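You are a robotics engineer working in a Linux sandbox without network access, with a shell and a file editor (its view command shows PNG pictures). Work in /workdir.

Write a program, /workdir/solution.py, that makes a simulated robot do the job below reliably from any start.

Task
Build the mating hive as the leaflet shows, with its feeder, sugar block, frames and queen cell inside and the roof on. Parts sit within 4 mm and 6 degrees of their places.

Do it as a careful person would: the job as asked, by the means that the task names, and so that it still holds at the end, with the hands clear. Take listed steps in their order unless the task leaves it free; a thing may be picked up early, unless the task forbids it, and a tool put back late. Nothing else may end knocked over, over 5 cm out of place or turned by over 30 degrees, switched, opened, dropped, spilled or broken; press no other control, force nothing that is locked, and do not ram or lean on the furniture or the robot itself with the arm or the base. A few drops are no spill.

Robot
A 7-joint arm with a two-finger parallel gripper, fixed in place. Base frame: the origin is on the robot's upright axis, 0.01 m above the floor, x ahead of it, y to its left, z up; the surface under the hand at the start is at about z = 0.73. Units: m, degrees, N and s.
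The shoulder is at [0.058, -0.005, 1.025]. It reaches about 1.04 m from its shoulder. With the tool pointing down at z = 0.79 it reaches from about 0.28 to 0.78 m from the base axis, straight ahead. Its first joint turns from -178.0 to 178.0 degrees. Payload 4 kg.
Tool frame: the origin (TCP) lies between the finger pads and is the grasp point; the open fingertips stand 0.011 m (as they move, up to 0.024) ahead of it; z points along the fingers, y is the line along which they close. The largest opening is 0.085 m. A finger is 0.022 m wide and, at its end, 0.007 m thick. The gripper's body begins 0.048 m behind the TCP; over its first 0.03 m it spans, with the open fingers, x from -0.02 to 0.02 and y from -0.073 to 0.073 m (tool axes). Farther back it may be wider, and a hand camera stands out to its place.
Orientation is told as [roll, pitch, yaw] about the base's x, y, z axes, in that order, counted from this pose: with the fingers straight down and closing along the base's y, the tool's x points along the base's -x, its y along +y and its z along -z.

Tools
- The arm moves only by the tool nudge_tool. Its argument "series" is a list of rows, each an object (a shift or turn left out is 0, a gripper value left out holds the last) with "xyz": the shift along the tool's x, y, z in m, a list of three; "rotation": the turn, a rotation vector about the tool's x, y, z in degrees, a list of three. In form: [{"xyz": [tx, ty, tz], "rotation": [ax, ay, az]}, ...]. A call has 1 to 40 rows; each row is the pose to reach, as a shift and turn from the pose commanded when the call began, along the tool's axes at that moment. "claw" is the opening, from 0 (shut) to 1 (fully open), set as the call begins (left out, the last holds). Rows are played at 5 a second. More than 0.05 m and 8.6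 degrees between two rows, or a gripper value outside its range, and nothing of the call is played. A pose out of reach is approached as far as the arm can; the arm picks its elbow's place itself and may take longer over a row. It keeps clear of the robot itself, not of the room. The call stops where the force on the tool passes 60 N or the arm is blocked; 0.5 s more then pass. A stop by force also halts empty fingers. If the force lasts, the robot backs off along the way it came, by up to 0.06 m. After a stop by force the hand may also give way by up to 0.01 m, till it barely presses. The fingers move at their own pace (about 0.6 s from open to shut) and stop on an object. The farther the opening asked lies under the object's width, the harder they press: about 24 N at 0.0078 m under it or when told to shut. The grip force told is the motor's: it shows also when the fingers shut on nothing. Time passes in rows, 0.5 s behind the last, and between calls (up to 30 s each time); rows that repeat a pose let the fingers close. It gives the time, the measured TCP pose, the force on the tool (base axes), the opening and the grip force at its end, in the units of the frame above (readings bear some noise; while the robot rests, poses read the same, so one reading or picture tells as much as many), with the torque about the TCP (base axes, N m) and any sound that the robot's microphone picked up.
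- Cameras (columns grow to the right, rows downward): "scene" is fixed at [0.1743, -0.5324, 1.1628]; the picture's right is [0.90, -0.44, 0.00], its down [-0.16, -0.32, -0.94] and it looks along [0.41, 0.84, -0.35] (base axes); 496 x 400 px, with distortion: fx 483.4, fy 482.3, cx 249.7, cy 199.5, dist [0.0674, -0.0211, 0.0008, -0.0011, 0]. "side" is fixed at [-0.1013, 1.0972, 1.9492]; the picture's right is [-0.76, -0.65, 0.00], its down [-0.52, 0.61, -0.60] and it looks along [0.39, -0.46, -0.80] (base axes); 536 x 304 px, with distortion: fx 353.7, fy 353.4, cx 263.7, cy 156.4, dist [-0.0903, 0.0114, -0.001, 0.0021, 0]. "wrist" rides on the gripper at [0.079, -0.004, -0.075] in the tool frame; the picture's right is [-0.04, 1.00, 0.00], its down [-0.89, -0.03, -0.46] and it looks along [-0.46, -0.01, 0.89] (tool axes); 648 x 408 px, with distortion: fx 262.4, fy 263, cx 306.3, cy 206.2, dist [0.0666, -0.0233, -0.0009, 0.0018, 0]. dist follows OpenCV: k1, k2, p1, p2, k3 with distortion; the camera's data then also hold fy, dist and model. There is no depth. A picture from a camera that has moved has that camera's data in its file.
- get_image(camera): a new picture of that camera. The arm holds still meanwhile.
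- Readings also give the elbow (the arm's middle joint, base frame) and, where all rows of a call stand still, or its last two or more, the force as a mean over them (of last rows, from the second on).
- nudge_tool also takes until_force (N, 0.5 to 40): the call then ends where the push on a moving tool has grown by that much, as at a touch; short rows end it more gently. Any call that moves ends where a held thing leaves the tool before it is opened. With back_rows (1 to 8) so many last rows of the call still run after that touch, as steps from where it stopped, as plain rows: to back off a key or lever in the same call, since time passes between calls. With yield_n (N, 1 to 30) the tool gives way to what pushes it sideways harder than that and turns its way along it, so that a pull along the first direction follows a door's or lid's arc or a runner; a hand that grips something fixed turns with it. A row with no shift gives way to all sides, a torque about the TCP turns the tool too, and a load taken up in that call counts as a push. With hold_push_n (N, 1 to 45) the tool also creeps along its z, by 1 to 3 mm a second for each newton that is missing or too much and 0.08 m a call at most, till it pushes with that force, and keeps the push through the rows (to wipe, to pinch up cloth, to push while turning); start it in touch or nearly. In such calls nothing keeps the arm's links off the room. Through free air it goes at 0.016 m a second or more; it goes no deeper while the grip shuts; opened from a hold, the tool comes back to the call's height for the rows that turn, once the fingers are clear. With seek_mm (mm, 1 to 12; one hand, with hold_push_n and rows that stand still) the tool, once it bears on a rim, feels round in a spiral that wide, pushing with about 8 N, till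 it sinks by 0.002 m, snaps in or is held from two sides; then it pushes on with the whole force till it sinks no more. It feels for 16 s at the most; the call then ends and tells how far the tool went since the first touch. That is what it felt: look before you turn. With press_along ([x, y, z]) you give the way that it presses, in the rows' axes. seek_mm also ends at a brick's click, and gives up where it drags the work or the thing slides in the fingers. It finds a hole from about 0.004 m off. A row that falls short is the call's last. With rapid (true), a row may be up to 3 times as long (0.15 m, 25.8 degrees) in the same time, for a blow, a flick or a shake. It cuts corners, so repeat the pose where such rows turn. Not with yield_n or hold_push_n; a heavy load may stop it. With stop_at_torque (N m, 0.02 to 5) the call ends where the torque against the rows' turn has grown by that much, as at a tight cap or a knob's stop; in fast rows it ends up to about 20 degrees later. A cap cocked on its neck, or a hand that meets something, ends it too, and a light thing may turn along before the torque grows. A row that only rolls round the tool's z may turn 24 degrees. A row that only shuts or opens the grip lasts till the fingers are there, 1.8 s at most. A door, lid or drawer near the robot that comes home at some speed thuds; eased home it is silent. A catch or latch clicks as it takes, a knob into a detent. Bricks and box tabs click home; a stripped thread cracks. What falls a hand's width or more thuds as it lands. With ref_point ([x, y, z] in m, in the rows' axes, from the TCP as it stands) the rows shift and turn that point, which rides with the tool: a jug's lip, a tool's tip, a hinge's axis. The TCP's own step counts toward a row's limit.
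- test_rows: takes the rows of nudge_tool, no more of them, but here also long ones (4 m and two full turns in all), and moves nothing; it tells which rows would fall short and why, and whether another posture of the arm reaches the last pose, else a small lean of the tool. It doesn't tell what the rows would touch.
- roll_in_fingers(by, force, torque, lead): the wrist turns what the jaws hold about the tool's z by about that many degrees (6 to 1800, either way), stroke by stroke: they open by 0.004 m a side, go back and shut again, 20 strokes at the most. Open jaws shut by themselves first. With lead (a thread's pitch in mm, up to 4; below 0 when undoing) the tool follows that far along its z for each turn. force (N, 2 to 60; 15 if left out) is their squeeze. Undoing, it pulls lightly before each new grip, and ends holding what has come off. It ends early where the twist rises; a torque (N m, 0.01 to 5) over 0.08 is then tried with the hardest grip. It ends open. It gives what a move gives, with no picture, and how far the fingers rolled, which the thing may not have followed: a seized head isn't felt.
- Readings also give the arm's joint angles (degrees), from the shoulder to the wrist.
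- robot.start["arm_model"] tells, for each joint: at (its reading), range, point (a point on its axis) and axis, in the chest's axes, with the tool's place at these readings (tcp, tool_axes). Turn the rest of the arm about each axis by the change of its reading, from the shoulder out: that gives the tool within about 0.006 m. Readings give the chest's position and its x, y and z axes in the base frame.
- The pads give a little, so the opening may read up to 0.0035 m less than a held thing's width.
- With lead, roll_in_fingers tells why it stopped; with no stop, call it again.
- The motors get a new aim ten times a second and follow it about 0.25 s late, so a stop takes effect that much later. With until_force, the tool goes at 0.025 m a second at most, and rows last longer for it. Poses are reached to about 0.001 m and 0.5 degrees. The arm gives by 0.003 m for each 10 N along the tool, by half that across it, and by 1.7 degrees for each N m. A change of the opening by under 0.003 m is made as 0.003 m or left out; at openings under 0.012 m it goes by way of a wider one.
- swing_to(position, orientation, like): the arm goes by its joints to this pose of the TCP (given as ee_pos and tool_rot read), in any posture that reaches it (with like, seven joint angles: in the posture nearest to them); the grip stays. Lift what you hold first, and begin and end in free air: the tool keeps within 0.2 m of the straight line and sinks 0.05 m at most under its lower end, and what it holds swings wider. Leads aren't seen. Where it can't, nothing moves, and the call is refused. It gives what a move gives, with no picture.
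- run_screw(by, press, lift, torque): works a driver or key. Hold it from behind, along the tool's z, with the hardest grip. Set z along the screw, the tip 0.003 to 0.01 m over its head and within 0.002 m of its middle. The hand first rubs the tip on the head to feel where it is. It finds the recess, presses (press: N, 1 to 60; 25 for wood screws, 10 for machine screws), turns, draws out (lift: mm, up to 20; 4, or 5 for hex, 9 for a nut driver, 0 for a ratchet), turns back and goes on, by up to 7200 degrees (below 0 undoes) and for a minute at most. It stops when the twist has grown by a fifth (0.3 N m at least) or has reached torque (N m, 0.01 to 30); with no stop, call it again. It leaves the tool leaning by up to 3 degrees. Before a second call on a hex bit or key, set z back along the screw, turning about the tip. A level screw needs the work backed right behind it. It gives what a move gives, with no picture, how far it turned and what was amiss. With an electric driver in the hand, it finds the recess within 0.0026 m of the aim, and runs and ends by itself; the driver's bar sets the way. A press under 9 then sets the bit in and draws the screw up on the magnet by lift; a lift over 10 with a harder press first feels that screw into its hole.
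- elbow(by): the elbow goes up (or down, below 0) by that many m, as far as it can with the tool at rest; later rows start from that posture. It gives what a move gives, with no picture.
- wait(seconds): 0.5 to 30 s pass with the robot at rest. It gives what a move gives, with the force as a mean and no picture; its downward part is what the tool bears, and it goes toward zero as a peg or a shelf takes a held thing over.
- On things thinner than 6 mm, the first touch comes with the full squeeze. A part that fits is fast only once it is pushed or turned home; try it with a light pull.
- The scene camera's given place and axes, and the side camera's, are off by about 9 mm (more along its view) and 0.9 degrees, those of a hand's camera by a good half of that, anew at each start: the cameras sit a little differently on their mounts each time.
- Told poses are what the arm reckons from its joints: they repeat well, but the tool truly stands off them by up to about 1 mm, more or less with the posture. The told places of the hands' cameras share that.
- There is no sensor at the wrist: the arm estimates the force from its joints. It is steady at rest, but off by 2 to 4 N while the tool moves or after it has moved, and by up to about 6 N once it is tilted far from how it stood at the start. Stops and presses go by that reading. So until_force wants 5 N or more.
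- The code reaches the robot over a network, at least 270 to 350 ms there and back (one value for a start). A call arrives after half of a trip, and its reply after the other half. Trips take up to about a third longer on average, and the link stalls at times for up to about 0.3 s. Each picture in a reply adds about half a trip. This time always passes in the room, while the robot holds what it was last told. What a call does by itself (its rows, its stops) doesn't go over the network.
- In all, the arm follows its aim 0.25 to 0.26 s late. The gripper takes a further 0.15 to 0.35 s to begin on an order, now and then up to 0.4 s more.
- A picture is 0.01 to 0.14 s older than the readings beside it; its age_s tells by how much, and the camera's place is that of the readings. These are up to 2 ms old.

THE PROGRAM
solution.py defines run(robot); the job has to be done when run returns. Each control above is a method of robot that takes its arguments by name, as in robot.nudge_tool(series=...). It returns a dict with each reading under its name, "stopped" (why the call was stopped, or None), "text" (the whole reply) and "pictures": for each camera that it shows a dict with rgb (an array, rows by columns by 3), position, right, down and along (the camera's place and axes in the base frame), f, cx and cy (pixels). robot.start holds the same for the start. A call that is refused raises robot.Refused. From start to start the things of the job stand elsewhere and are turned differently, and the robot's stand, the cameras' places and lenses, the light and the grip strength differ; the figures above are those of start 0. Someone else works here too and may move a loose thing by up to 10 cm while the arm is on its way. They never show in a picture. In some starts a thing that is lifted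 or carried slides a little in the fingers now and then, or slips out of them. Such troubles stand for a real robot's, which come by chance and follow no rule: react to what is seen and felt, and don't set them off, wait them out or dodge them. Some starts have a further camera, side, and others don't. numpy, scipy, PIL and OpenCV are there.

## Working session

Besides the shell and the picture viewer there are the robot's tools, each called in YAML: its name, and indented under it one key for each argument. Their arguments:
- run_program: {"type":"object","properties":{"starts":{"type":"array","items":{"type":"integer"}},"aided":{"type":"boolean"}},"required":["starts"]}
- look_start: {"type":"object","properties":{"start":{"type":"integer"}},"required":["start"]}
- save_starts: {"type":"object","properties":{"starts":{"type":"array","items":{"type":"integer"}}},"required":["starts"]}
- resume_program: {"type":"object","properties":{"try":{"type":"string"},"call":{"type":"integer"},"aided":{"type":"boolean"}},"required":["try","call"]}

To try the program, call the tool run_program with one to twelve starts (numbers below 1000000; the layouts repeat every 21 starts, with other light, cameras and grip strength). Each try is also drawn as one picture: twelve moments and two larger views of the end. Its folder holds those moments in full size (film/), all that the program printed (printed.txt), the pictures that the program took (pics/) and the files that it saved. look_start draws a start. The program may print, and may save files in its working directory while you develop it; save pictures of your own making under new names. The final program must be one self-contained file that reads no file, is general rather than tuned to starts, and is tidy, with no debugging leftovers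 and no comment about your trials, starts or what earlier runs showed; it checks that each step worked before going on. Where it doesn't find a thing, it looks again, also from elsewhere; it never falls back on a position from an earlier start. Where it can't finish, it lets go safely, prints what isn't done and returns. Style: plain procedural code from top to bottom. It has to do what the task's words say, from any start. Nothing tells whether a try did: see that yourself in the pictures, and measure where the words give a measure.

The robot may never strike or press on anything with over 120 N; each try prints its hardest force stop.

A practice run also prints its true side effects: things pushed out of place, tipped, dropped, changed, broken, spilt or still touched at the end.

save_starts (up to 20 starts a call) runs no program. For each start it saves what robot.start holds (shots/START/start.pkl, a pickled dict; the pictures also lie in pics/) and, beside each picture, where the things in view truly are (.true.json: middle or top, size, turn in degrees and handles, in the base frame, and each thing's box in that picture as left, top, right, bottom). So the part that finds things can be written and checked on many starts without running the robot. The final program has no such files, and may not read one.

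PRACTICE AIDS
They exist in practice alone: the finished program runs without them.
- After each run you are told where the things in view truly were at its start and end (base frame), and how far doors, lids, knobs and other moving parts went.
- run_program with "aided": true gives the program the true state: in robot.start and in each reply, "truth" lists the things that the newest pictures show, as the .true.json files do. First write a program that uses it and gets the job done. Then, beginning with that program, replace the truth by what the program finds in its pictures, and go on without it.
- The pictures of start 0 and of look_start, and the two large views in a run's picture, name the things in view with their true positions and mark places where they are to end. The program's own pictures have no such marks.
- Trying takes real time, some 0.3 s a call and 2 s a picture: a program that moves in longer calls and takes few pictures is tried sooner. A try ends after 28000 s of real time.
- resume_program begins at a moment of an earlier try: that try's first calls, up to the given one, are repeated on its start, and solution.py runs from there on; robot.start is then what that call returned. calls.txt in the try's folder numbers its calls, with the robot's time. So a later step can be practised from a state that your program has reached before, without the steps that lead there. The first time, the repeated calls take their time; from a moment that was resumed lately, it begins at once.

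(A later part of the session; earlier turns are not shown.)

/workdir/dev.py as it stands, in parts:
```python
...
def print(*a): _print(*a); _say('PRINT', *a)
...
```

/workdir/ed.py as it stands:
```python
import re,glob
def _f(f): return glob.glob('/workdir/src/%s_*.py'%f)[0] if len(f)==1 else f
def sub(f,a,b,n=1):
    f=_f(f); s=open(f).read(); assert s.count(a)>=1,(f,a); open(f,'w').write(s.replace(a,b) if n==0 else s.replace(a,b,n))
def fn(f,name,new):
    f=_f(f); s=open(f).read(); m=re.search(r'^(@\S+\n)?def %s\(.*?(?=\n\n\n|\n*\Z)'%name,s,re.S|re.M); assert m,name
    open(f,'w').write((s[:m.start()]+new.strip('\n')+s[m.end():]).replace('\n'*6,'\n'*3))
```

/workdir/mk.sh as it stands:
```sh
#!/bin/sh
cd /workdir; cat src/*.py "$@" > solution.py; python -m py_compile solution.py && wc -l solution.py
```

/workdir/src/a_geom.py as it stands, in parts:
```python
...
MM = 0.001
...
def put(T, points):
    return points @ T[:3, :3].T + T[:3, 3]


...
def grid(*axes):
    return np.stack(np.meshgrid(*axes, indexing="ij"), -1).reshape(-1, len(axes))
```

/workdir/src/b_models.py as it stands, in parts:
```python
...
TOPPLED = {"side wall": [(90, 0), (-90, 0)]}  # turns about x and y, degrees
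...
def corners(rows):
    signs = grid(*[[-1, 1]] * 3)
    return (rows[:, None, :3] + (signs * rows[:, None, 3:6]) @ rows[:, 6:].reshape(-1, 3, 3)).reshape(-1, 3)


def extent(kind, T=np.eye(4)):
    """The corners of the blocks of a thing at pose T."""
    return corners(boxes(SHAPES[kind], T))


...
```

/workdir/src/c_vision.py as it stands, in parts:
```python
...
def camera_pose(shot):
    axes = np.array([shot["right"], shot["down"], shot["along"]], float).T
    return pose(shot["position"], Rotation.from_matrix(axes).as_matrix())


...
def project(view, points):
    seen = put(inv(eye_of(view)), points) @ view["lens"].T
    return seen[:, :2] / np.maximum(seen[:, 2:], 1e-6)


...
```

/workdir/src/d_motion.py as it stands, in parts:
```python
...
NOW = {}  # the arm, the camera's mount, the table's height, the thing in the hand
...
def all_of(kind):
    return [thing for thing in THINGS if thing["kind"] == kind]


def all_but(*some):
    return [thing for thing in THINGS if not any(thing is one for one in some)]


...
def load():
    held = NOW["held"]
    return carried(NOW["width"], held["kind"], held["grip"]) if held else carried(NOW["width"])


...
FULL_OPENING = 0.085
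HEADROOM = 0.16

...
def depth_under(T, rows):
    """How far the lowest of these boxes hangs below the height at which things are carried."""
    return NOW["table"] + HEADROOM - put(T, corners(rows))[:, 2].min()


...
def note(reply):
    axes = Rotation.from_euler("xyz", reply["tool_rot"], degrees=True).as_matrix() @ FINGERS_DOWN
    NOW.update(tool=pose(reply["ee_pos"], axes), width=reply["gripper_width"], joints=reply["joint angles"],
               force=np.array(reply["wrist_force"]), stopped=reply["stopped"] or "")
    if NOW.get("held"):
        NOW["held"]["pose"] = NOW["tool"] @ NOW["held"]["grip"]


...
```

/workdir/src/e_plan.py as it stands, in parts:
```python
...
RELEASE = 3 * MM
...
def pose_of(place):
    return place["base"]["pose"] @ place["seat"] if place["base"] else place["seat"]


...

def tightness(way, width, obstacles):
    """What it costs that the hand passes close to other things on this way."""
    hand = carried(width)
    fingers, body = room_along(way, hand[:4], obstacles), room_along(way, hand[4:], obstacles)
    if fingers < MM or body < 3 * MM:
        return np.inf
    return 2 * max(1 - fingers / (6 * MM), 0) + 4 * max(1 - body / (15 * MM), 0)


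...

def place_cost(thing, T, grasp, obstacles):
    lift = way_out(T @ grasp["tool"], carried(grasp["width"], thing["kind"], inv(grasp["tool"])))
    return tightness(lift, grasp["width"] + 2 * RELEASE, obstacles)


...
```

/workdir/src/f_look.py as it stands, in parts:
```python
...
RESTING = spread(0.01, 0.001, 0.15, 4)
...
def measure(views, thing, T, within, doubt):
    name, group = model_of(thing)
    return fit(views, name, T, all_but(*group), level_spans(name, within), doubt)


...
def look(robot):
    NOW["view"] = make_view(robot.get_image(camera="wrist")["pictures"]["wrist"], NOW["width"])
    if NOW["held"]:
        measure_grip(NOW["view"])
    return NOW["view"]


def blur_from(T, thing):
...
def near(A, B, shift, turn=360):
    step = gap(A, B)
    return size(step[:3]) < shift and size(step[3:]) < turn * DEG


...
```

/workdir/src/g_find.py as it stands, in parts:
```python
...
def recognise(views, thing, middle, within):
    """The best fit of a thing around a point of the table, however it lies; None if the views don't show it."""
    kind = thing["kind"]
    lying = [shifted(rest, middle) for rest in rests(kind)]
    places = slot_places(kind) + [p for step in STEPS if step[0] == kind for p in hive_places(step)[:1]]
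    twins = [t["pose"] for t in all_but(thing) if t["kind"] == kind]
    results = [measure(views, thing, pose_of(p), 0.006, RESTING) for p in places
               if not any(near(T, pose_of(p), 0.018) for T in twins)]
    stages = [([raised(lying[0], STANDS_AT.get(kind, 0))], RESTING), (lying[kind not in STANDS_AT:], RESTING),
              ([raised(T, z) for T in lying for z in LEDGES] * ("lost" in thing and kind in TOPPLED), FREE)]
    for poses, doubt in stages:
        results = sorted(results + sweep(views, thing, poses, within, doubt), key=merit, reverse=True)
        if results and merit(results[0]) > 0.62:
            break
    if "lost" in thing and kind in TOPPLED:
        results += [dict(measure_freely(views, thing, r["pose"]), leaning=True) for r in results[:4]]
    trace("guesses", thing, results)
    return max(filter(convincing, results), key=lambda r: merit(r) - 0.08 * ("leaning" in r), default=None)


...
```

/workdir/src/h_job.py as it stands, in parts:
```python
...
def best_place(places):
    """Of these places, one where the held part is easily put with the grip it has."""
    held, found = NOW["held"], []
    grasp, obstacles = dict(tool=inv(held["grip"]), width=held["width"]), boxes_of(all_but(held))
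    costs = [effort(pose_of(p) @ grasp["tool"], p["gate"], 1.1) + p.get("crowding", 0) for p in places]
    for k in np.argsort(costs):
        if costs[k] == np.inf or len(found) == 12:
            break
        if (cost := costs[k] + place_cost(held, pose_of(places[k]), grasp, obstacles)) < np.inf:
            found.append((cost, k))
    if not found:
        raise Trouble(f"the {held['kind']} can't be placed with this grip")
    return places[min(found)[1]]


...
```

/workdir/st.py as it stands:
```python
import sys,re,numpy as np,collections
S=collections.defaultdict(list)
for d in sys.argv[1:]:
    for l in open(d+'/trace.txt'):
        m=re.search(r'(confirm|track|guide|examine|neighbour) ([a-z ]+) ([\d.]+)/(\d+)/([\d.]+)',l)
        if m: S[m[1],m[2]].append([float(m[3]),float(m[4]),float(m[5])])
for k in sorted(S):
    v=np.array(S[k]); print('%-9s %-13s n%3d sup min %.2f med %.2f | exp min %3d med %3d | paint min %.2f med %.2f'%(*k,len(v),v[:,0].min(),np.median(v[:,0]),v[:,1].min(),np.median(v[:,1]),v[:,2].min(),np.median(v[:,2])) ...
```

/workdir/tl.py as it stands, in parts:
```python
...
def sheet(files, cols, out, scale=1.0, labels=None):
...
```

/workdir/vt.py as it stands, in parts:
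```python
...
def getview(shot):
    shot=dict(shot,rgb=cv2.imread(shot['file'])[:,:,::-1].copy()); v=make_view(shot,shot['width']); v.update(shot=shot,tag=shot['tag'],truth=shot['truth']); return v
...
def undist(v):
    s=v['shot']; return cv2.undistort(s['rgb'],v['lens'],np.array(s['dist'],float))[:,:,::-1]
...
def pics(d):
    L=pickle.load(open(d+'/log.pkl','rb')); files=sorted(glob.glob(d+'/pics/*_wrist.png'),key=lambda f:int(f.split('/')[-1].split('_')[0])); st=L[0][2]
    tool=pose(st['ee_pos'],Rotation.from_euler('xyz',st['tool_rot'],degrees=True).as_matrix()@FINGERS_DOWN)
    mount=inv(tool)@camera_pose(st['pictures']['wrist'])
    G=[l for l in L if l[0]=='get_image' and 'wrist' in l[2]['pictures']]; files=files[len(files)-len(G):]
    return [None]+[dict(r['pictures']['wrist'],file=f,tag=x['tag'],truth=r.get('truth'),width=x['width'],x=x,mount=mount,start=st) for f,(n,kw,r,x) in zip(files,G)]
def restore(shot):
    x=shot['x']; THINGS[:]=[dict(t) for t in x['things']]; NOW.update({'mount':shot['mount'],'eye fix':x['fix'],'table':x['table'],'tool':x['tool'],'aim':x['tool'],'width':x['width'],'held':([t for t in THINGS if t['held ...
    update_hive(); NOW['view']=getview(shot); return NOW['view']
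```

```bash
cd /workdir && cat > t.py <<'E'
exec(open('vt.py').read())
P=pics('runs/013_start46'); Q=pics('runs/013_start45')
f=sorted(glob.glob('runs/013_start46/film/*')); print([x.split('/')[-1] for x in f])
tl.sheet([P[138]['file'],P[139]['file'],P[140]['file'],Q[135]['file']],2,'v/a.png',0.9)
for k in range(131,143): print(k,[(t['centre'],t['tilt'],t['foot_top_z']) for t in P[k]['truth'] if t['name']=='hive roof'])
E
python t.py; grep -h "PLACED roof\|examine roof" runs/013_*/trace.txt | cut -c12-120
```

```text
['00_0s.png', '01_56s.png', '02_131s.png', '03_197s.png', '04_275s.png', '05_391s.png', '06_488s.png', '07_676s.png', '08_931s.png', '09_1151s.png', '10_1346s.png', '11_1542s.png']
131 [([0.763, -0.28, 0.779], 0, [0.746, 0.811])]
132 [([0.763, -0.28, 0.779], 0, [0.746, 0.811])]
133 [([0.762, -0.281, 0.779], 0, [0.746, 0.811])]
134 [([0.762, -0.002, 0.97], 11, [0.92, 1.02])]
135 [([0.626, -0.002, 0.911], 1, [0.877, 0.945])]
136 [([0.626, -0.003, 0.915], 1, [0.881, 0.949])]
137 [([0.625, -0.003, 0.896], 1, [0.862, 0.929])]
138 [([0.626, -0.003, 0.888], 1, [0.854, 0.921])]
139 [([0.618, -0.004, 0.893], 6, [0.853, 0.934])]
140 [([0.618, -0.004, 0.893], 6, [0.853, 0.934])]
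141 [([0.618, -0.004, 0.893], 6, [0.853, 0.934])]
142 [([0.614, -0.005, 0.893], 6, [0.853, 0.934])]
   examine roof 0.97/390/0.92 [ 0.5  0.5  0.4 -0.2  0.0  0.2] 0.97/390/0.92 [ 0.5  0.5  0.4 -0.2  0.0  0.2] p
 PLACED roof [ 0.2  0.7 -1.1] tilt 0 z 0.108
   examine roof 0.95/384/1.00 [-0.3 -0.2 -0.3  0.3  0.0  0.6] 0.95/384/1.00 [-0.3 -0.2 -0.3  0.3  0.1  0.6] p
 PLACED roof [-0.3 -1.4 -1.5] tilt 0 z 0.108
   examine roof 0.96/464/1.00 [-1.5 -2.1 -0.0  0.1 -0.0  0.2] 0.96/464/1.00 [-1.4 -2.1 -0.0  0.1 -0.0  0.2] p
 PLACED roof [-1.7 -1.7 -0.9] tilt 0 z 0.108
   examine roof 0.24/334/0.71 [-2.3  3.8  0.4  0.2  0.3  0.6] 0.87/340/1.00 [ 0.9 -5.3  7.0  6.2 -0.2 -0.3] p
```

View /workdir/v/a.png

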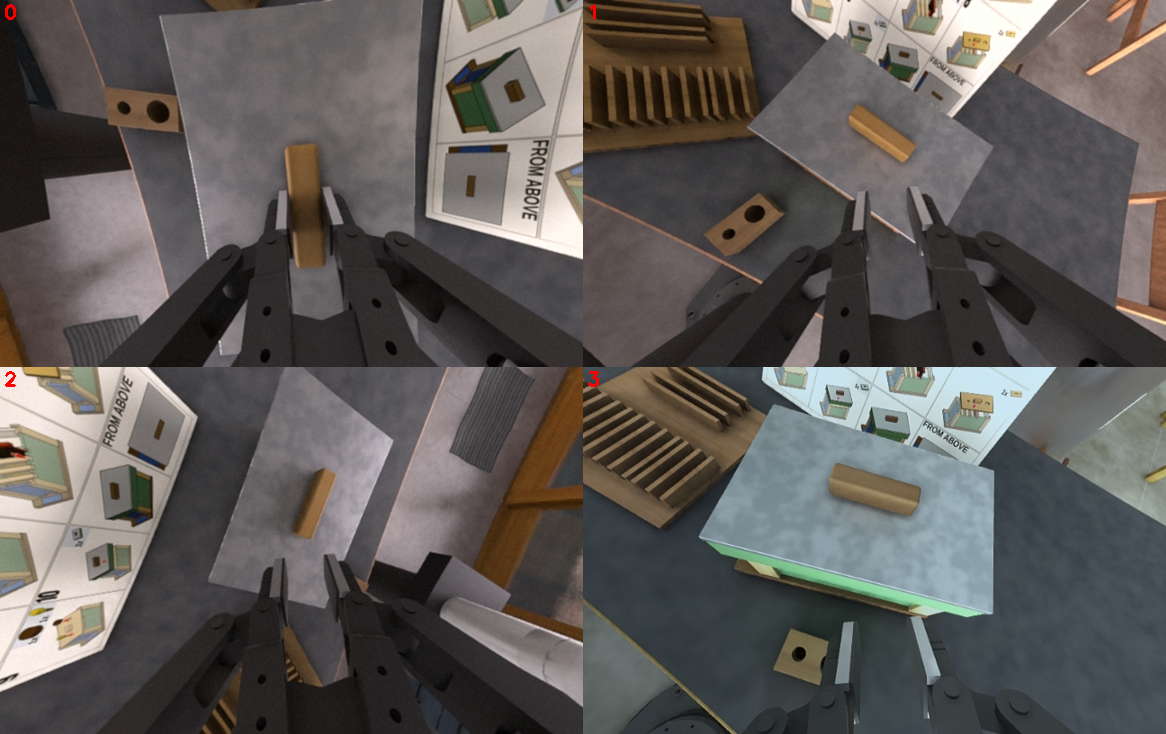

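```bash
cd /workdir && cat > lg.py <<'E'
import pickle,sys,numpy as np
np.set_printoptions(precision=1,suppress=True,floatmode='fixed',linewidth=200)
L=pickle.load(open(sys.argv[1]+'/log.pkl','rb')); a,b=int(sys.argv[2]),int(sys.argv[3]); p=0
for i,(n,kw,r,x) in enumerate(L):
    if n=='get_image': p+=1
    if a<=p<b:
        if n=='get_image': print(i,'pic',p); continue
        print(i,n[:5],len(kw.get('series',[])),{k:np.round(v,2).tolist() for k,v in kw.items() if k!='series'},np.array(r['ee_pos'])*1e3,np.array(r['tool_rot']),'F',np.array(r['wrist_force']),'w %.1f'%(r['gripper_width']*1e3),'g',r['grasp_force'],np.array(r['joint angles']).round().astype(int) if len(sys.argv)>4 else '',(r['stopped'] or '')[:40])
E
python lg.py runs/013_start46 138 143 q | tr -s ' '
```

```text
413 pic 138
414 nudge 1 {'claw': 0.3} [626.4 -8.1 927.4] [ -1.5 20.2 -81.9] F [ 3.1 0.3 -0.1] w 25.6 g 0.0 [-14 46 -6 62 -15 80 111] 
415 nudge 1 {} [627.8 -8.4 934.3] [ -1.4 20.1 -81.9] F [ 2.8 -0.1 -0.7] w 25.6 g 0.0 [-14 46 -6 62 -15 80 111] 
416 nudge 17 {} [533.1 -62.6 997.9] [ 16.6 40.7 -122.1] F [ 1.1 -0.2 -2.4] w 25.6 g 0.1 [-39 16 -9 116 -58 43 125] 
417 pic 139
418 nudge 18 {} [ 624.1 67.6 1027.8] [ 15.1 18.8 130.4] F [ 0.6 -0.9 -0.8] w 25.6 g 0.1 [ 40 48 54 54 -13 91 -50] 
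419 elbow 0 {'by': 0.15} [ 624.0 67.3 1027.9] [ 15.1 18.7 130.4] F [ 0.8 -0.8 -1.1] w 25.6 g 0.1 [ 39 48 52 54 -12 91 -51] 
420 pic 140
421 nudge 1 {'claw': 0.4} [ 624.0 67.3 1027.9] [ 15.1 18.7 130.4] F [ 0.9 -0.7 -1.0] w 34.6 g 0.1 [ 39 48 52 54 -12 91 -51] 
422 nudge 8 {} [705.8 -96.1 962.8] [-5.7 -0.2 98.4] F [ 1.0 -0.6 -2.2] w 34.6 g 0.0 [ 6 51 44 50 -36 84 -56] 
423 elbow 0 {'by': 0.15} [705.6 -96.0 962.9] [-5.7 -0.2 98.2] F [ 1.8 -0.8 -1.2] w 34.6 g 0.0 [ -7 48 6 49 -6 78 -70] 
424 pic 141
425 nudge 16 {} [614.5 -3.3 938.0] [-6.0 0.1 98.4] F [ 0.6 -0.2 8.0] w 39.7 g 6.0 [ 1 34 4 80 -4 60 -78] 
426 nudge 2 {'until_force': 8} [613.5 -3.5 931.0] [-5.8 -0.1 98.3] F [ 1.5 -0.6 5.9] w 38.1 g 4.1 [ 1 34 4 81 -4 59 -78] 
427 pic 142
428 nudge 4 {'until_force': 8} [612.6 -3.9 931.7] [-6.3 0.0 98.3] F [ 0.1 -0.8 1.7] w 38.1 g 0.0 [ 1 34 4 81 -4 59 -78] stopped in row 4: the held thing left th
429 nudge 10 {} [ 624.3 74.1 1002.0] [ 5.5 23.4 102.7] F [ 1.5 -0.9 -1.3] w 33.6 g 0.2 [ 24 44 11 55 15 89 -95] 
```

```bash
cd /workdir && awk "/PLAN \('queen/{f=1} /PLAN \('roof/{f=0} f" runs/013_start42/trace.txt | grep -v elbow | head -40 | cut -c12-170 | tr -s ' '; python st.py runs/013_* | grep "examine"; grep -h "PLACED" runs/013_*/trace.txt | cut -c20- | awk '{k=$1; $1=""; a[k]=a[k] "|" $0} END{for(k in a) print k, a[k]}' | sed 's/tilt 0//g; s/ wall//g; s/ block//g; s/ cell//g; s/z 0\.//g' | tr -s ' ' | cut -c1-220
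```

```text
 PLAN ('queen cell', -57.2, 0, 94.5) cost 2.3 width 21.0 tilt 10 q [ 64.7 49.2 18.2 47.1 9.8 90.4 -64.7]
 confirm queen cell 0.82/34/1.00 [-0.2 -0.2 0.1 0.0 -0.0 0.0] pic 122
 track queen cell 0.74/63/1.00 [-0.0 -0.2 0.2 -0.0 -0.0 0.0] pic 123
 closed 20.8 of 21.0 F [-1.0 0.2 1.4]
 gripped queen cell 0.55/67/1.00 [-0.0 -0.1 -0.1 0.1 -0.0 0.1] pic 124
 PRINT queen cell: the queen cell can't be placed with this grip; trying again
 grip 47 0.84 0.84 0.84 pic 125
 aim [-0.0 -0.0 -0.0 0.0 -0.0 -0.0] arm [-0.3 0.1 0.2 -0.0 0.2 0.1] F [0.6 0.5 0.3]
 grip 47 0.86 0.86 0.86 pic 126
 lowered, left 0.5 free [-0.4 0.1 0.5 -0.0 0.2 0.1] arm [-0.4 0.2 -0.5 -0.0 0.2 0.1] F [0.0 1.3 0.7]
 grip 47 0.88 0.88 0.88 pic 127
 lowered, left -0.1 free [-0.4 0.4 -0.1 -0.0 0.2 0.1] arm [-0.4 0.5 1.9 -0.0 0.2 0.1] F [-1.0 0.3 5.4]
 PLAN ('queen cell', -57.2, 0, 94.5) cost 2.3 width 21.0 tilt 10 q [ 72.6 25.6 17.7 101.0 3.0 53.7 -88.2]
 confirm queen cell 0.83/34/1.00 [0.2 1.0 0.0 0.0 0.0 0.0] pic 128
 track queen cell 0.75/63/1.00 [ 0.1 0.0 0.3 -0.0 -0.0 0.0] pic 129
 closed 20.8 of 21.0 F [-1.2 0.7 0.2]
 gripped queen cell 0.56/67/0.92 [ 0.5 -0.4 -0.2 0.1 -0.1 -0.4] pic 130
 grip 46 0.54 0.60 0.63 pic 131
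 confirm floor 0.85/408/0.73 [ 0.2 0.1 -0.8 0.1 -0.0 0.3] pic 131
 grip 46 0.49 0.58 0.61 SLID 1 [-0.5 -0.0 0.8 0.0 -0.1 0.0] pic 132
 track floor 0.92/313/0.77 [ 0.4 -0.4 0.4 -0.1 0.0 -0.3] pic 132
 guide cover 0.97/155/0.99 [-0.5 -0.1 -0.1 0.0 -0.0 -0.2] pic 132
 aim [ 0.3 -0.1 1.3 0.1 -0.1 -0.3] arm [-0.4 -0.2 -0.3 0.1 0.1 -0.1] F [-0.6 -0.1 1.7]
 grip 46 0.56 0.58 0.62 pic 133
 track floor 0.83/322/0.77 [-0.1 -0.0 -0.1 -0.1 0.1 0.0] pic 133
 lowered, left 15.1 free [ 0.6 -0.0 15.0 -0.1 0.3 0.1] arm [ 0.1 -0.4 -0.5 -0.0 0.2 0.1] F [-1.7 0.8 0.9]
 grip 46 0.52 0.59 0.64 pic 134
 track floor 0.78/311/0.77 [ 0.1 -0.1 -0.1 -0.0 0.0 0.0] pic 134
 lowered, left -0.4 free [ 0.7 0.1 -0.5 -0.1 0.3 0.1] arm [ 0.2 -0.1 1.3 -0.0 0.2 0.1] F [-0.9 0.8 4.5]
 examine floor 0.90/661/0.66 [-0.8 0.2 0.5 -0.0 -0.1 -0.0] pic 136
 examine queen cell 0.90/64/1.00 [ 0.5 0.4 -0.8 -0.0 -0.0 -0.0] 0.87/48/1.00 [ 1.5 -0.8 -1.1 -1.8 -1.3 -3.1] pic 136
 PLACED queen cell [-0.1 0.5 -1.1] tilt 0 z 0.094
examine   bung          n  4 sup min 0.87 med 0.89 | exp min  65 med  83 | paint min 1.00 med 1.00
examine   cover         n  4 sup min 0.85 med 0.89 | exp min 381 med 400 | paint min 1.00 med 1.00
examine   end wall      n  4 sup min 0.86 med 0.95 | exp min  88 med 107 | paint min 1.00 med 1.00
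examine   entrance wall n  4 sup min 0.85 med 0.90 | exp min  93 med 106 | paint min 1.00 med 1.00
examine   excluder      n  4 sup min 0.65 med 0.81 | exp min 171 med 216 | paint min 1.00 med 1.00
examine   feeder        n  4 sup min 0.84 med 0.85 | exp min 152 med 181 | paint min 0.91 med 1.00
examine   floor         n 56 sup min 0.00 med 0.81 | exp min   0 med 822 | paint min 0.18 med 0.82
examine   frame         n 12 sup min 0.68 med 0.81 | exp min 184 med 210 | paint min 1.00 med 1.00
examine   queen cell    n  4 sup min 0.87 med 0.89 | exp min  46 med  58 | paint min 1.00 med 1.00
examine   roof          n  4 sup min 0.24 med 0.95 | exp min 334 med 387 | paint min 0.71 med 0.96
examine   side wall     n  8 sup min 0.85 med 0.92 | exp min 168 med 210 | paint min 0.98 med 1.00
examine   sugar block   n  4 sup min 0.97 med 0.98 | exp min  45 med  64 | paint min 1.00 med 1.00
bung | [-0.0 0.1 -1.0] 116| [-0.3 -1.1 -0.8] 116| [-0.9 -0.9 -0.4] 116| [-1.4 -0.3 -1.3] 116
side | [ 0.5 -0.5 -0.7] 016| [ 0.6 -1.5 -0.9] 016| [ 0.4 -1.3 -0.4] 016| [-0.3 -1.2 -0.5] 016| [-0.8 1.0 0.1] 016| [-1.1 0.0 -0.2] 016| [ 0.1 -0.1 -0.8] 016| [ 0.8 0.4 -0.7] 016
end | [-0.0 -0.6 -0.4] 016| [ 0.0 -0.7 -0.6] 016| [ 0.5 0.3 -0.0] 016| [-0.3 0.0 -0.3] 016
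feeder | [-0.5 0.2 -0.4] 016| [ 0.6 -1.1 -0.3] 016| [-0.5 -1.3 -0.1] 016| [ 0.5 -0.3 -0.8] 016
entrance | [-0.2 -0.3 -0.6] 016| [ 0.3 -1.6 -0.8] 016| [ 0.1 -0.2 -0.0] 016| [-0.1 -0.8 -1.0] 016
frame | [-0.9 0.4 -0.9] 028| [-0.8 -0.1 -0.8] 028| [ 0.6 0.2 -0.9] 028| [ 0.7 1.2 -0.8] 028| [ 0.7 1.1 -0.4] 028| [ 0.6 0.8 -0.8] 028| [-0.2 1.1 -0.3] 028| [-0.3 1.0 -0.4] 028| [-0.3 0.9 -0.5] 028| [-0.6 0.4 -0.3] 028| [
sugar | [ 1.4 -1.2 -0.4] 02| [ 0.3 -1.0 -0.4] 02| [-0.5 -1.3 -0.1] 02| [-0.5 0.4 -0.6] 02
excluder | [-0.5 -0.2 -1.1] 028| [-0.0 0.3 -1.2] 028| [ 0.1 0.6 -1.1] 028| [-0.2 -0.0 -1.3] 028
roof | [ 0.2 0.7 -1.1] 108| [-0.3 -1.4 -1.5] 108| [-1.7 -1.7 -0.9] 108
cover | [-1.1 -0.3 -1.4] 116| [-0.4 0.2 -0.8] 116| [-0.7 0.5 -0.3] 116| [-0.8 0.4 -1.2] 116
queen | [-0.1 0.5 -1.1] 094| [ 0.0 1.0 -0.9] 094| [ 1.1 0.4 -0.7] 094| [ 1.0 -1.6 -1.2] 094
```

```bash
cd /workdir && python - <<'E'
from ed import *
sub('d','HEADROOM = 0.16','HEADROOM = 0.025')
sub('d','''    return NOW["table"] + HEADROOM - put(T, corners(rows))[:, 2].min()''','''    return NOW["skyline"] + HEADROOM - put(T, corners(rows))[:, 2].min()''')
sub('d','''    if NOW.get("held"):
        NOW["held"]["pose"] = NOW["tool"] @ NOW["held"]["grip"]
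''','''    if NOW["held"]:
        NOW["held"]["pose"] = NOW["tool"] @ NOW["held"]["grip"]
    tops = [extent(t["kind"], t["pose"])[:, 2].max() for t in all_but(NOW["held"], *all_of("leaflet")) if "lost" not in t]
    NOW["skyline"] = max(tops + [NOW["table"] + 0.13])
''')
sub('e','''def tightness(way, width, obstacles):''','''def tightness(way, width, obstacles, least=MM):''')
sub('e','''    if fingers < MM or body < 3 * MM:''','''    if fingers < least or body < least + 2 * MM:''')
sub('e','''def place_cost(thing, T, grasp, obstacles):''','''def place_cost(thing, T, grasp, obstacles, least=MM):''')
sub('e','''2 * RELEASE, obstacles)''','''2 * RELEASE, obstacles, least)''')
sub('h','''grasp, obstacles)) < np.inf''','''grasp, obstacles, -MM)) < np.inf''')
sub('g','''    if "lost" in thing and kind in TOPPLED:
''','''    if "lost" in thing and places:
''')
sub('g','''    twins = [t["pose"] for t in all_but(thing) if t["kind"] == kind]
    results = [measure(views, thing, pose_of(p), 0.006, RESTING) for p in places
               if not any(near(T, pose_of(p), 0.018) for T in twins)]
''','''    twins = [t["pose"] for t in all_but(thing) if t["kind"] == kind]
    results = [measure(views, thing, T, 0.006, RESTING) for T in [pose_of(p) for p in places] + [thing.get("pose")]
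               if T is not None and not any(near(T, twin, 0.018) for twin in twins)]
''')
E
python - <<'E'
exec(open('/workdir/vt.py').read())
os.chdir('/workdir'); ims=[]
for d in ['runs/013_start42','runs/013_start46','runs/012_start5','runs/012_start9']:
    P=pics(d); restore(P[11]); L=all_of('leaflet')
    if not L: continue
    g=grid(np.linspace(0.1485,-0.1485,360),np.linspace(-0.21,0.21,510))[:,::-1]; X=put(L[0]['pose'],np.c_[g,np.zeros(len(g))]); best=None
    for p in P[1:]:
        v=dict(told=camera_pose(p),lens=np.array([[p['f'],0,p['cx']],[0,p['fy'],p['cy']],[0,0,1]])); u=project(v,X[::301]); ok=((u>0)&(u<[648,408])).all(1)&((u[:,1]<240)|(abs(u[:,0]-324)>230)); s=ok.mean()
        if best is None or s>best[0]: best=s,p
    v=getview(best[1]); u=project(v,X).astype(np.float32).reshape(360,510,2); ims.append(cv2.remap(undist(v),u[...,0],u[...,1],cv2.INTER_CUBIC))
tl.sheet(ims,2,'v/a.png')
E
```

```text
(no output)
```

View /workdir/v/a.png

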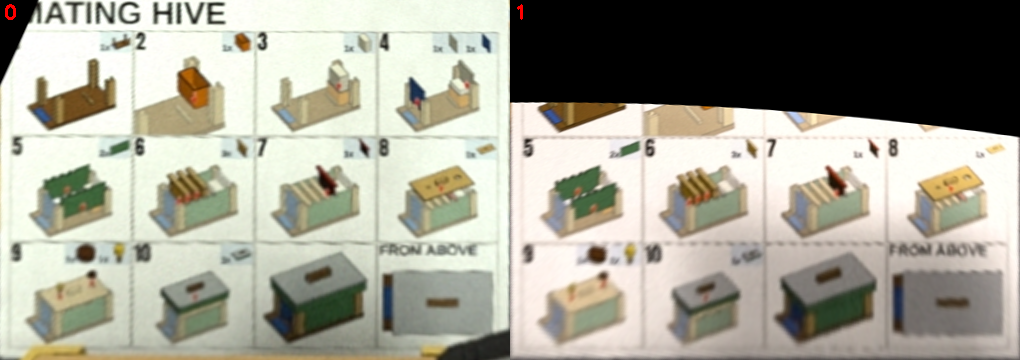

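```bash
cd /workdir && sed -i "s/            odd = \[l for l in r\['text'\].split('\\\\n') if any/            odd = [l for l in r['text'].split('\\\\n') if name != 'elbow' and any/" dev.py && grep -c "name != 'elbow'" dev.py && ./mk.sh dev.py
```

```text
1
1817 solution.py
```

run_program:
  starts: [44,47,48,49,50,51,52,53,54]
  aided: true

```text
start 44: the program ran to its end; ended at 971 s after 418 calls; force stops 0; side effects: none; picture: runs/014_start44/film.png
truly, at the start (base frame, m): hive floor middle [0.652, -0.083, 0.805], turned 83.0 degrees; notched hive wall middle [0.717, 0.19, 0.802], turned 83.0 degrees; notched hive wall middle [0.762, 0.184, 0.802], turned -96.0 degrees; entrance wall middle [0.611, 0.223, 0.802], turned 83.0 degrees; end wall middle [0.621, 0.302, 0.802], turned 83.0 degrees; comb frame middle [0.616, 0.263, 0.796], turned 83.0 degrees; comb frame middle [0.606, 0.183, 0.796], turned 83.0 degrees; comb frame middle [0.596, 0.104, 0.796], turned 83.0 degrees; queen excluder middle [0.601, 0.144, 0.796], turned -99.0 degrees; hive feeder middle [0.472, -0.057, 0.773], turned -103.0 degrees; sugar block middle [0.411, -0.135, 0.78], turned -2.0 degrees; inner cover middle [0.48, -0.406, 0.755], turned 92.0 degrees; queen cell middle [0.447, 0.046, 0.765], turned -39.0 degrees; feed hole bung middle [0.491, -0.254, 0.782], turned -103.0 degrees; hive roof middle [0.67, -0.463, 0.776], turned -81.0 degrees
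truly, at the end (base frame, m): hive floor middle [0.651, -0.083, 0.805], turned 82.0 degrees; notched hive wall middle [0.713, -0.076, 0.81], turned 82.0 degrees; notched hive wall middle [0.594, -0.06, 0.81], turned 82.0 degrees; entrance wall middle [0.64, -0.171, 0.81], turned 82.0 degrees; end wall middle [0.667, 0.036, 0.81], turned 82.0 degrees; comb frame middle [0.643, -0.143, 0.816], turned 83.0 degrees; comb frame middle [0.648, -0.107, 0.816], turned 83.0 degrees; comb frame middle [0.653, -0.072, 0.816], turned 82.0 degrees; queen excluder middle [0.658, -0.04, 0.816], turned -98.0 degrees; hive feeder middle [0.663, 0.008, 0.789], turned -98.0 degrees; sugar block middle [0.662, 0.007, 0.8], turned -98.0 degrees; inner cover middle [0.652, -0.068, 0.871], turned 82.0 degrees; queen cell middle [0.644, -0.124, 0.859], turned -46.0 degrees; feed hole bung middle [0.663, 0.003, 0.87], turned -50.0 degrees; hive roof middle [0.652, -0.067, 0.884], turned -98.0 degrees; plug block middle [0.488, -0.236, 0.761], turned -83.0 degrees
sugar block: the way to the sugar block isn't as it was; trying again
sugar block: something had been moved; trying again
The hive is built.
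real 1026 cpu 120 pictures 139 sim 970

start 47: the program ran to its end; ended at 1444 s after 635 calls; force stops 0; side effects: none; picture: runs/014_start47/film.png
truly, at the start (base frame, m): hive floor middle [0.763, -0.026, 0.794], turned 90.0 degrees; notched hive wall middle [0.758, 0.356, 0.791], turned 110.0 degrees; notched hive wall middle [0.801, 0.372, 0.791], turned 110.0 degrees; entrance wall middle [0.621, 0.411, 0.791], turned 110.0 degrees; end wall middle [0.648, 0.336, 0.791], turned 110.0 degrees; comb frame middle [0.634, 0.374, 0.785], turned 110.0 degrees; comb frame middle [0.662, 0.299, 0.785], turned 110.0 degrees; comb frame middle [0.69, 0.224, 0.785], turned 110.0 degrees; queen excluder middle [0.676, 0.261, 0.785], turned 110.0 degrees; hive feeder middle [0.621, -0.137, 0.762], turned -173.0 degrees; sugar block middle [0.918, 0.173, 0.769], turned -121.0 degrees; inner cover middle [0.684, -0.333, 0.744], turned -95.0 degrees; queen cell middle [0.644, 0.134, 0.754], turned -137.0 degrees; feed hole bung middle [0.611, 0.07, 0.771], turned -71.0 degrees; hive roof middle [0.902, -0.371, 0.765], turned -98.0 degrees
truly, at the end (base frame, m): hive floor middle [0.763, -0.026, 0.794], turned 90.0 degrees; notched hive wall middle [0.823, -0.01, 0.799], turned 90.0 degrees; notched hive wall middle [0.703, -0.011, 0.799], turned 90.0 degrees; entrance wall middle [0.763, -0.115, 0.799], turned 90.0 degrees; end wall middle [0.763, 0.095, 0.799], turned 90.0 degrees; comb frame middle [0.762, -0.085, 0.805], turned 90.0 degrees; comb frame middle [0.762, -0.049, 0.805], turned 90.0 degrees; comb frame middle [0.763, -0.014, 0.805], turned 90.0 degrees; queen excluder middle [0.762, 0.018, 0.805], turned 90.0 degrees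; hive feeder middle [0.763, 0.066, 0.778], turned 90.0 degrees; sugar block middle [0.763, 0.066, 0.789], turned -90.0 degrees; inner cover middle [0.763, -0.01, 0.86], turned 90.0 degrees; queen cell middle [0.763, -0.066, 0.848], turned -77.0 degrees; feed hole bung middle [0.763, 0.062, 0.859], turned -11.0 degrees; hive roof middle [0.763, -0.009, 0.874], turned -90.0 degrees; plug block middle [0.593, 0.068, 0.75], turned 8.0 degrees
entrance wall: the entrance wall doesn't go in; trying again
cover: stopped in row 13: the held thing left the tool; the commanded pose is now the measured one; trying again
cover: stopped in row 10: the held thing left the tool; the commanded pose is now the measured one; trying again
cover: stopped in row 7: the held thing left the tool; the commanded pose is now the measured one; trying again
The hive is built.
real 1394 cpu 161 pictures 211 sim 1443

start 48: the program ran to its end; ended at 1071 s after 464 calls; force stops 0; side effects: none; picture: runs/014_start48/film.png
truly, at the start (base frame, m): hive floor middle [0.409, 0.405, 0.804], turned -25.0 degrees; notched hive wall middle [0.198, 0.643, 0.801], turned 145.0 degrees; notched hive wall middle [0.223, 0.68, 0.801], turned 145.0 degrees; entrance wall middle [0.053, 0.609, 0.801], turned -35.0 degrees; end wall middle [0.119, 0.564, 0.801], turned -35.0 degrees; comb frame middle [0.086, 0.586, 0.795], turned 145.0 degrees; comb frame middle [0.152, 0.541, 0.795], turned 145.0 degrees; comb frame middle [0.218, 0.495, 0.795], turned 145.0 degrees; queen excluder middle [0.185, 0.518, 0.795], turned 145.0 degrees; hive feeder middle [0.46, 0.522, 0.772], turned 66.0 degrees; sugar block middle [0.234, 0.307, 0.779], turned 127.0 degrees; inner cover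 middle [0.597, 0.108, 0.754], turned -32.0 degrees; queen cell middle [0.636, 0.488, 0.764], turned -89.0 degrees; feed hole bung middle [0.382, 0.204, 0.781], turned -139.0 degrees; hive roof middle [0.822, 0.279, 0.775], turned 70.0 degrees; hive parts stand middle [0.164, 0.593, 0.758], turned -35.0 degrees
truly, at the end (base frame, m): hive floor middle [0.408, 0.405, 0.804], turned -25.0 degrees; notched hive wall middle [0.448, 0.453, 0.809], turned -25.0 degrees; notched hive wall middle [0.397, 0.345, 0.809], turned -25.0 degrees; entrance wall middle [0.328, 0.444, 0.809], turned -25.0 degrees; end wall middle [0.517, 0.354, 0.809], turned -25.0 degrees; comb frame middle [0.355, 0.432, 0.815], turned 155.0 degrees; comb frame middle [0.387, 0.416, 0.815], turned 155.0 degrees; comb frame middle [0.419, 0.401, 0.815], turned 155.0 degrees; queen excluder middle [0.448, 0.387, 0.815], turned 154.0 degrees; hive feeder middle [0.491, 0.366, 0.788], turned 154.0 degrees; sugar block middle [0.49, 0.367, 0.799], turned 155.0 degrees; inner cover middle [0.422, 0.399, 0.87], turned -25.0 degrees; queen cell middle [0.37, 0.423, 0.858], turned 7.0 degrees; feed hole bung middle [0.487, 0.368, 0.869], turned -165.0 degrees; hive roof middle [0.422, 0.398, 0.883], turned 155.0 degrees; plug block middle [0.37, 0.217, 0.76], turned -47.0 degrees
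feeder: the way to the feeder isn't as it was; trying again
feeder: something had been moved; trying again
feeder: something had been moved; trying again
cover: stopped in row 7: the held thing left the tool; the commanded pose is now the measured one; trying again
queen cell: stopped in row 6: the held thing left the tool; the commanded pose is now the measured one; trying again
The hive is built.
real 1113 cpu 133 pictures 155 sim 1070

start 49: the program ran to its end; ended at 1271 s after 536 calls; force stops 0; side effects: none; picture: runs/014_start49/film.png
truly, at the start (base frame, m): hive floor middle [0.709, -0.097, 0.793], turned -105.0 degrees; notched hive wall middle [0.803, 0.211, 0.79], turned 79.0 degrees; notched hive wall middle [0.847, 0.202, 0.79], turned 79.0 degrees; entrance wall middle [0.699, 0.252, 0.79], turned 79.0 degrees; end wall middle [0.707, 0.332, 0.79], turned 79.0 degrees; comb frame middle [0.706, 0.291, 0.784], turned 79.0 degrees; comb frame middle [0.691, 0.212, 0.784], turned 79.0 degrees; comb frame middle [0.676, 0.134, 0.784], turned 79.0 degrees; queen excluder middle [0.683, 0.173, 0.784], turned -100.0 degrees; hive feeder middle [0.512, 0.187, 0.761], turned 145.0 degrees; sugar block middle [0.441, -0.003, 0.768], turned -120.0 degrees; inner cover middle [0.45, -0.351, 0.743], turned -89.0 degrees; queen cell middle [0.339, -0.321, 0.753], turned 92.0 degrees; feed hole bung middle [0.433, -0.174, 0.77], turned 62.0 degrees; hive roof middle [0.631, -0.44, 0.765], turned 72.0 degrees; plug block middle [0.442, -0.158, 0.749], turned -122.0 degrees
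truly, at the end (base frame, m): hive floor middle [0.707, -0.096, 0.793], turned -105.0 degrees; notched hive wall middle [0.646, -0.095, 0.798], turned -105.0 degrees; notched hive wall middle [0.762, -0.127, 0.798], turned -105.0 degrees; entrance wall middle [0.73, -0.01, 0.798], turned 75.0 degrees; end wall middle [0.676, -0.212, 0.798], turned 75.0 degrees; comb frame middle [0.705, -0.108, 0.804], turned 75.0 degrees; comb frame middle [0.714, -0.073, 0.804], turned 75.0 degrees; comb frame middle [0.724, -0.039, 0.804], turned 75.0 degrees; queen excluder middle [0.697, -0.138, 0.804], turned -105.0 degrees; hive feeder middle [0.683, -0.183, 0.777], turned 75.0 degrees; sugar block middle [0.681, -0.182, 0.788], turned -105.0 degrees; inner cover middle [0.703, -0.11, 0.859], turned -105.0 degrees; queen cell middle [0.717, -0.055, 0.847], turned -103.0 degrees; feed hole bung middle [0.684, -0.18, 0.858], turned 137.0 degrees; hive roof middle [0.703, -0.111, 0.873], turned 75.0 degrees; plug block middle [0.442, -0.158, 0.749], turned -122.0 degrees
side wall: stopped in row 6: the held thing left the tool; the commanded pose is now the measured one; trying again
roof: the roof doesn't go in; trying again
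The hive is built.
real 1343 cpu 144 pictures 181 sim 1270

start 50: the program ran to its end; ended at 988 s after 418 calls; force stops 0; side effects: none; picture: runs/014_start50/film.png
truly, at the start (base frame, m): hive floor middle [0.561, 0.195, 0.801], turned -163.0 degrees; notched hive wall middle [0.643, 0.463, 0.798], turned 96.0 degrees; notched hive wall middle [0.688, 0.467, 0.798], turned 96.0 degrees; entrance wall middle [0.523, 0.55, 0.798], turned 97.0 degrees; end wall middle [0.532, 0.471, 0.798], turned -84.0 degrees; comb frame middle [0.528, 0.511, 0.791], turned 96.0 degrees; comb frame middle [0.536, 0.431, 0.791], turned -84.0 degrees; comb frame middle [0.545, 0.352, 0.791], turned 96.0 degrees; queen excluder middle [0.54, 0.391, 0.791], turned 96.0 degrees; hive feeder middle [0.397, 0.075, 0.769], turned -3.0 degrees; sugar block middle [0.431, 0.314, 0.776], turned -166.0 degrees; inner cover middle [0.482, -0.285, 0.751], turned -87.0 degrees; queen cell middle [0.422, -0.15, 0.761], turned -37.0 degrees; feed hole bung middle [0.442, -0.044, 0.778], turned -93.0 degrees; hive roof middle [0.671, -0.14, 0.772], turned -69.0 degrees; plug block middle [0.458, -0.053, 0.757], turned 152.0 degrees
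truly, at the end (base frame, m): hive floor middle [0.615, 0.176, 0.801], turned -156.0 degrees; notched hive wall middle [0.576, 0.224, 0.806], turned -156.0 degrees; notched hive wall middle [0.625, 0.114, 0.806], turned -156.0 degrees; entrance wall middle [0.697, 0.213, 0.806], turned 24.0 degrees; end wall middle [0.504, 0.127, 0.806], turned 24.0 degrees; comb frame middle [0.604, 0.17, 0.811], turned -156.0 degrees; comb frame middle [0.669, 0.2, 0.811], turned 24.0 degrees; comb frame middle [0.636, 0.186, 0.811], turned 24.0 degrees; queen excluder middle [0.575, 0.158, 0.811], turned 24.0 degrees; hive feeder middle [0.531, 0.139, 0.785], turned -156.0 degrees; sugar block middle [0.532, 0.139, 0.796], turned -156.0 degrees; inner cover middle [0.601, 0.169, 0.867], turned -156.0 degrees; queen cell middle [0.653, 0.193, 0.855], turned 17.0 degrees; feed hole bung middle [0.536, 0.14, 0.866], turned 80.0 degrees; hive roof middle [0.6, 0.169, 0.88], turned -156.0 degrees; hive parts stand middle [0.584, 0.456, 0.755], turned -84.0 degrees
feeder: something had been moved; trying again
The hive is built.
real 1043 cpu 124 pictures 142 sim 987

start 51: the program ran to its end; ended at 981 s after 422 calls; force stops 0; side effects: none; picture: runs/014_start51/film.png
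truly, at the start (base frame, m): hive floor middle [0.678, 0.019, 0.808], turned -78.0 degrees; notched hive wall middle [0.644, 0.315, 0.805], turned 100.0 degrees; notched hive wall middle [0.688, 0.323, 0.805], turned 100.0 degrees; entrance wall middle [0.532, 0.316, 0.805], turned 100.0 degrees; end wall middle [0.518, 0.395, 0.805], turned -79.0 degrees; comb frame middle [0.525, 0.356, 0.798], turned -81.0 degrees; comb frame middle [0.539, 0.277, 0.798], turned 100.0 degrees; comb frame middle [0.552, 0.198, 0.798], turned 100.0 degrees; queen excluder middle [0.546, 0.237, 0.798], turned 100.0 degrees; hive feeder middle [0.824, -0.113, 0.776], turned -25.0 degrees; sugar block middle [0.482, 0.09, 0.783], turned -22.0 degrees; inner cover middle [0.583, -0.353, 0.758], turned -49.0 degrees; queen cell middle [0.546, -0.125, 0.768], turned -175.0 degrees; feed hole bung middle [0.505, -0.079, 0.785], turned -168.0 degrees; hive roof middle [0.827, -0.272, 0.779], turned -179.0 degrees; hive parts stand middle [0.585, 0.305, 0.762], turned -80.0 degrees
truly, at the end (base frame, m): hive floor middle [0.678, 0.019, 0.808], turned -78.0 degrees; notched hive wall middle [0.74, 0.017, 0.813], turned -77.0 degrees; notched hive wall middle [0.623, -0.009, 0.813], turned -78.0 degrees; entrance wall middle [0.658, 0.107, 0.813], turned 102.0 degrees; end wall middle [0.705, -0.098, 0.813], turned -78.0 degrees; comb frame middle [0.665, 0.078, 0.818], turned -77.0 degrees; comb frame middle [0.681, 0.008, 0.818], turned 102.0 degrees; comb frame middle [0.674, 0.042, 0.818], turned 103.0 degrees; queen excluder middle [0.689, -0.023, 0.818], turned 103.0 degrees; hive feeder middle [0.699, -0.07, 0.792], turned -78.0 degrees; sugar block middle [0.699, -0.069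, 0.803], turned -77.0 degrees; inner cover middle [0.682, 0.004, 0.874], turned -78.0 degrees; queen cell middle [0.67, 0.06, 0.862], turned -20.0 degrees; feed hole bung middle [0.698, -0.066, 0.873], turned 55.0 degrees; hive roof middle [0.683, 0.004, 0.887], turned 102.0 degrees; plug block middle [0.507, -0.061, 0.764], turned -97.0 degrees
entrance wall: the entrance wall slipped out; trying again
cover: the way to the cover isn't as it was; trying again
cover: something had been moved; trying again
The hive is built.
real 1052 cpu 122 pictures 142 sim 980

start 52: the program ran to its end; ended at 1239 s after 539 calls; force stops 0; side effects: none; picture: runs/014_start52/film.png
truly, at the start (base frame, m): hive floor middle [0.686, -0.102, 0.797], turned -101.0 degrees; notched hive wall middle [0.714, 0.239, 0.794], turned 78.0 degrees; notched hive wall middle [0.78, 0.216, 0.794], turned 80.0 degrees; entrance wall middle [0.645, 0.343, 0.794], turned -100.0 degrees; end wall middle [0.631, 0.264, 0.794], turned -100.0 degrees; comb frame middle [0.638, 0.304, 0.788], turned 80.0 degrees; comb frame middle [0.624, 0.225, 0.788], turned 80.0 degrees; comb frame middle [0.609, 0.146, 0.788], turned 80.0 degrees; queen excluder middle [0.616, 0.186, 0.788], turned 79.0 degrees; hive feeder middle [0.49, 0.09, 0.765], turned -14.0 degrees; sugar block middle [0.557, -0.006, 0.772], turned -1.0 degrees; inner cover middle [0.559, -0.391, 0.747], turned 76.0 degrees; queen cell middle [0.82, -0.099, 0.757], turned -29.0 degrees; feed hole bung middle [0.529, -0.196, 0.774], turned -80.0 degrees; hive roof middle [0.816, -0.464, 0.769], turned -134.0 degrees
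truly, at the end (base frame, m): hive floor middle [0.686, -0.102, 0.797], turned -101.0 degrees; notched hive wall middle [0.742, -0.129, 0.802], turned -101.0 degrees; notched hive wall middle [0.624, -0.106, 0.802], turned -101.0 degrees; entrance wall middle [0.702, -0.015, 0.802], turned -101.0 degrees; end wall middle [0.664, -0.221, 0.802], turned -101.0 degrees; comb frame middle [0.697, -0.043, 0.808], turned 79.0 degrees; comb frame middle [0.691, -0.079, 0.808], turned 79.0 degrees; comb frame middle [0.684, -0.114, 0.808], turned 79.0 degrees; queen excluder middle [0.678, -0.145, 0.808], turned 79.0 degrees; hive feeder middle [0.669, -0.192, 0.781], turned -101.0 degrees; sugar block middle [0.669, -0.192, 0.792], turned -101.0 degrees; inner cover middle [0.683, -0.118, 0.863], turned -101.0 degrees; queen cell middle [0.694, -0.062, 0.851], turned -70.0 degrees; feed hole bung middle [0.671, -0.188, 0.862], turned 89.0 degrees; hive roof middle [0.684, -0.119, 0.877], turned 79.0 degrees; plug block middle [0.537, -0.18, 0.753], turned -117.0 degrees
The hive is built.
real 1286 cpu 136 pictures 182 sim 1239

start 53: the program ran to its end; ended at 1149 s after 487 calls; force stops 0; side effects: none; picture: runs/014_start53/film.png
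truly, at the start (base frame, m): hive floor middle [0.77, 0.056, 0.796], turned -177.0 degrees; notched hive wall middle [0.672, 0.388, 0.793], turned 98.0 degrees; notched hive wall middle [0.717, 0.395, 0.793], turned 98.0 degrees; entrance wall middle [0.549, 0.472, 0.793], turned 98.0 degrees; end wall middle [0.561, 0.393, 0.793], turned 98.0 degrees; comb frame middle [0.555, 0.432, 0.787], turned 98.0 degrees; comb frame middle [0.566, 0.353, 0.787], turned 98.0 degrees; comb frame middle [0.578, 0.274, 0.787], turned 98.0 degrees; queen excluder middle [0.572, 0.313, 0.787], turned 98.0 degrees; hive feeder middle [0.714, -0.108, 0.764], turned -70.0 degrees; sugar block middle [0.574, -0.072, 0.771], turned 16.0 degrees; inner cover middle [0.608, -0.318, 0.746], turned -89.0 degrees; queen cell middle [0.486, -0.018, 0.756], turned 16.0 degrees; feed hole bung middle [0.552, 0.086, 0.773], turned 122.0 degrees; hive roof middle [0.811, -0.367, 0.767], turned 105.0 degrees; plug block middle [0.534, 0.087, 0.752], turned -3.0 degrees
truly, at the end (base frame, m): hive floor middle [0.683, 0.002, 0.796], turned -158.0 degrees; notched hive wall middle [0.646, 0.052, 0.801], turned -158.0 degrees; notched hive wall middle [0.692, -0.059, 0.801], turned -158.0 degrees; entrance wall middle [0.766, 0.036, 0.801], turned 22.0 degrees; end wall middle [0.572, -0.044, 0.801], turned 22.0 degrees; comb frame middle [0.738, 0.025, 0.807], turned 22.0 degrees; comb frame middle [0.672, -0.002, 0.807], turned 22.0 degrees; comb frame middle [0.705, 0.012, 0.807], turned 22.0 degrees; queen excluder middle [0.643, -0.014, 0.807], turned -158.0 degrees; hive feeder middle [0.601, -0.033, 0.78], turned 22.0 degrees; sugar block middle [0.602, -0.034, 0.791], turned -157.0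 degrees; inner cover middle [0.67, -0.004, 0.862], turned -158.0 degrees; queen cell middle [0.722, 0.018, 0.85], turned 38.0 degrees; feed hole bung middle [0.603, -0.031, 0.861], turned 85.0 degrees; hive roof middle [0.67, -0.004, 0.875], turned 22.0 degrees; plug block middle [0.534, 0.087, 0.752], turned -3.0 degrees
The hive is built.
real 1218 cpu 142 pictures 163 sim 1149

start 54: the program ran to its end; ended at 1229 s after 525 calls; force stops 0; side effects: none; picture: runs/014_start54/film.png
truly, at the start (base frame, m): hive floor middle [0.658, 0.107, 0.798], turned 118.0 degrees; notched hive wall middle [0.601, 0.477, 0.794], turned 102.0 degrees; notched hive wall middle [0.645, 0.486, 0.794], turned 102.0 degrees; entrance wall middle [0.473, 0.553, 0.794], turned -78.0 degrees; end wall middle [0.489, 0.474, 0.794], turned -78.0 degrees; comb frame middle [0.481, 0.513, 0.788], turned 102.0 degrees; comb frame middle [0.497, 0.435, 0.788], turned 102.0 degrees; comb frame middle [0.514, 0.357, 0.788], turned 102.0 degrees; queen excluder middle [0.506, 0.396, 0.788], turned 102.0 degrees; hive feeder middle [0.394, 0.189, 0.765], turned 159.0 degrees; sugar block middle [0.482, 0.042, 0.772], turned 11.0 degrees; inner cover middle [0.52, -0.194, 0.747], turned -78.0 degrees; queen cell middle [0.441, -0.047, 0.757], turned -96.0 degrees; feed hole bung middle [0.35, 0.3, 0.774], turned -175.0 degrees; hive roof middle [0.784, -0.223, 0.769], turned -26.0 degrees; plug block middle [0.341, 0.316, 0.753], turned -59.0 degrees
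truly, at the end (base frame, m): hive floor middle [0.658, 0.107, 0.798], turned 118.0 degrees; notched hive wall middle [0.704, 0.15, 0.802], turned 118.0 degrees; notched hive wall middle [0.599, 0.092, 0.802], turned 118.0 degrees; entrance wall middle [0.701, 0.028, 0.802], turned -62.0 degrees; end wall middle [0.6, 0.213, 0.802], turned -62.0 degrees; comb frame middle [0.669, 0.086, 0.808], turned 118.0 degrees; comb frame middle [0.688, 0.055, 0.808], turned 119.0 degrees; comb frame middle [0.653, 0.118, 0.808], turned 118.0 degrees; queen excluder middle [0.638, 0.146, 0.808], turned 118.0 degrees; hive feeder middle [0.615, 0.188, 0.781], turned 118.0 degrees; sugar block middle [0.615, 0.186, 0.792], turned 118.0 degrees; inner cover middle [0.651, 0.121, 0.864], turned 118.0 degrees; queen cell middle [0.678, 0.071, 0.851], turned 23.0 degrees; feed hole bung middle [0.618, 0.184, 0.863], turned -27.0 degrees; hive roof middle [0.651, 0.122, 0.877], turned -62.0 degrees; leaflet middle [0.907, 0.204, 0.869], turned -77.0 degrees
side wall: the side wall doesn't go in; trying again
frame: stopped in row 6: the held thing left the tool; the commanded pose is now the measured one; trying again
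cover: stopped in row 10: the held thing left the tool; the commanded pose is now the measured one; trying again
The hive is built.
real 1275 cpu 152 pictures 177 sim 1228
```

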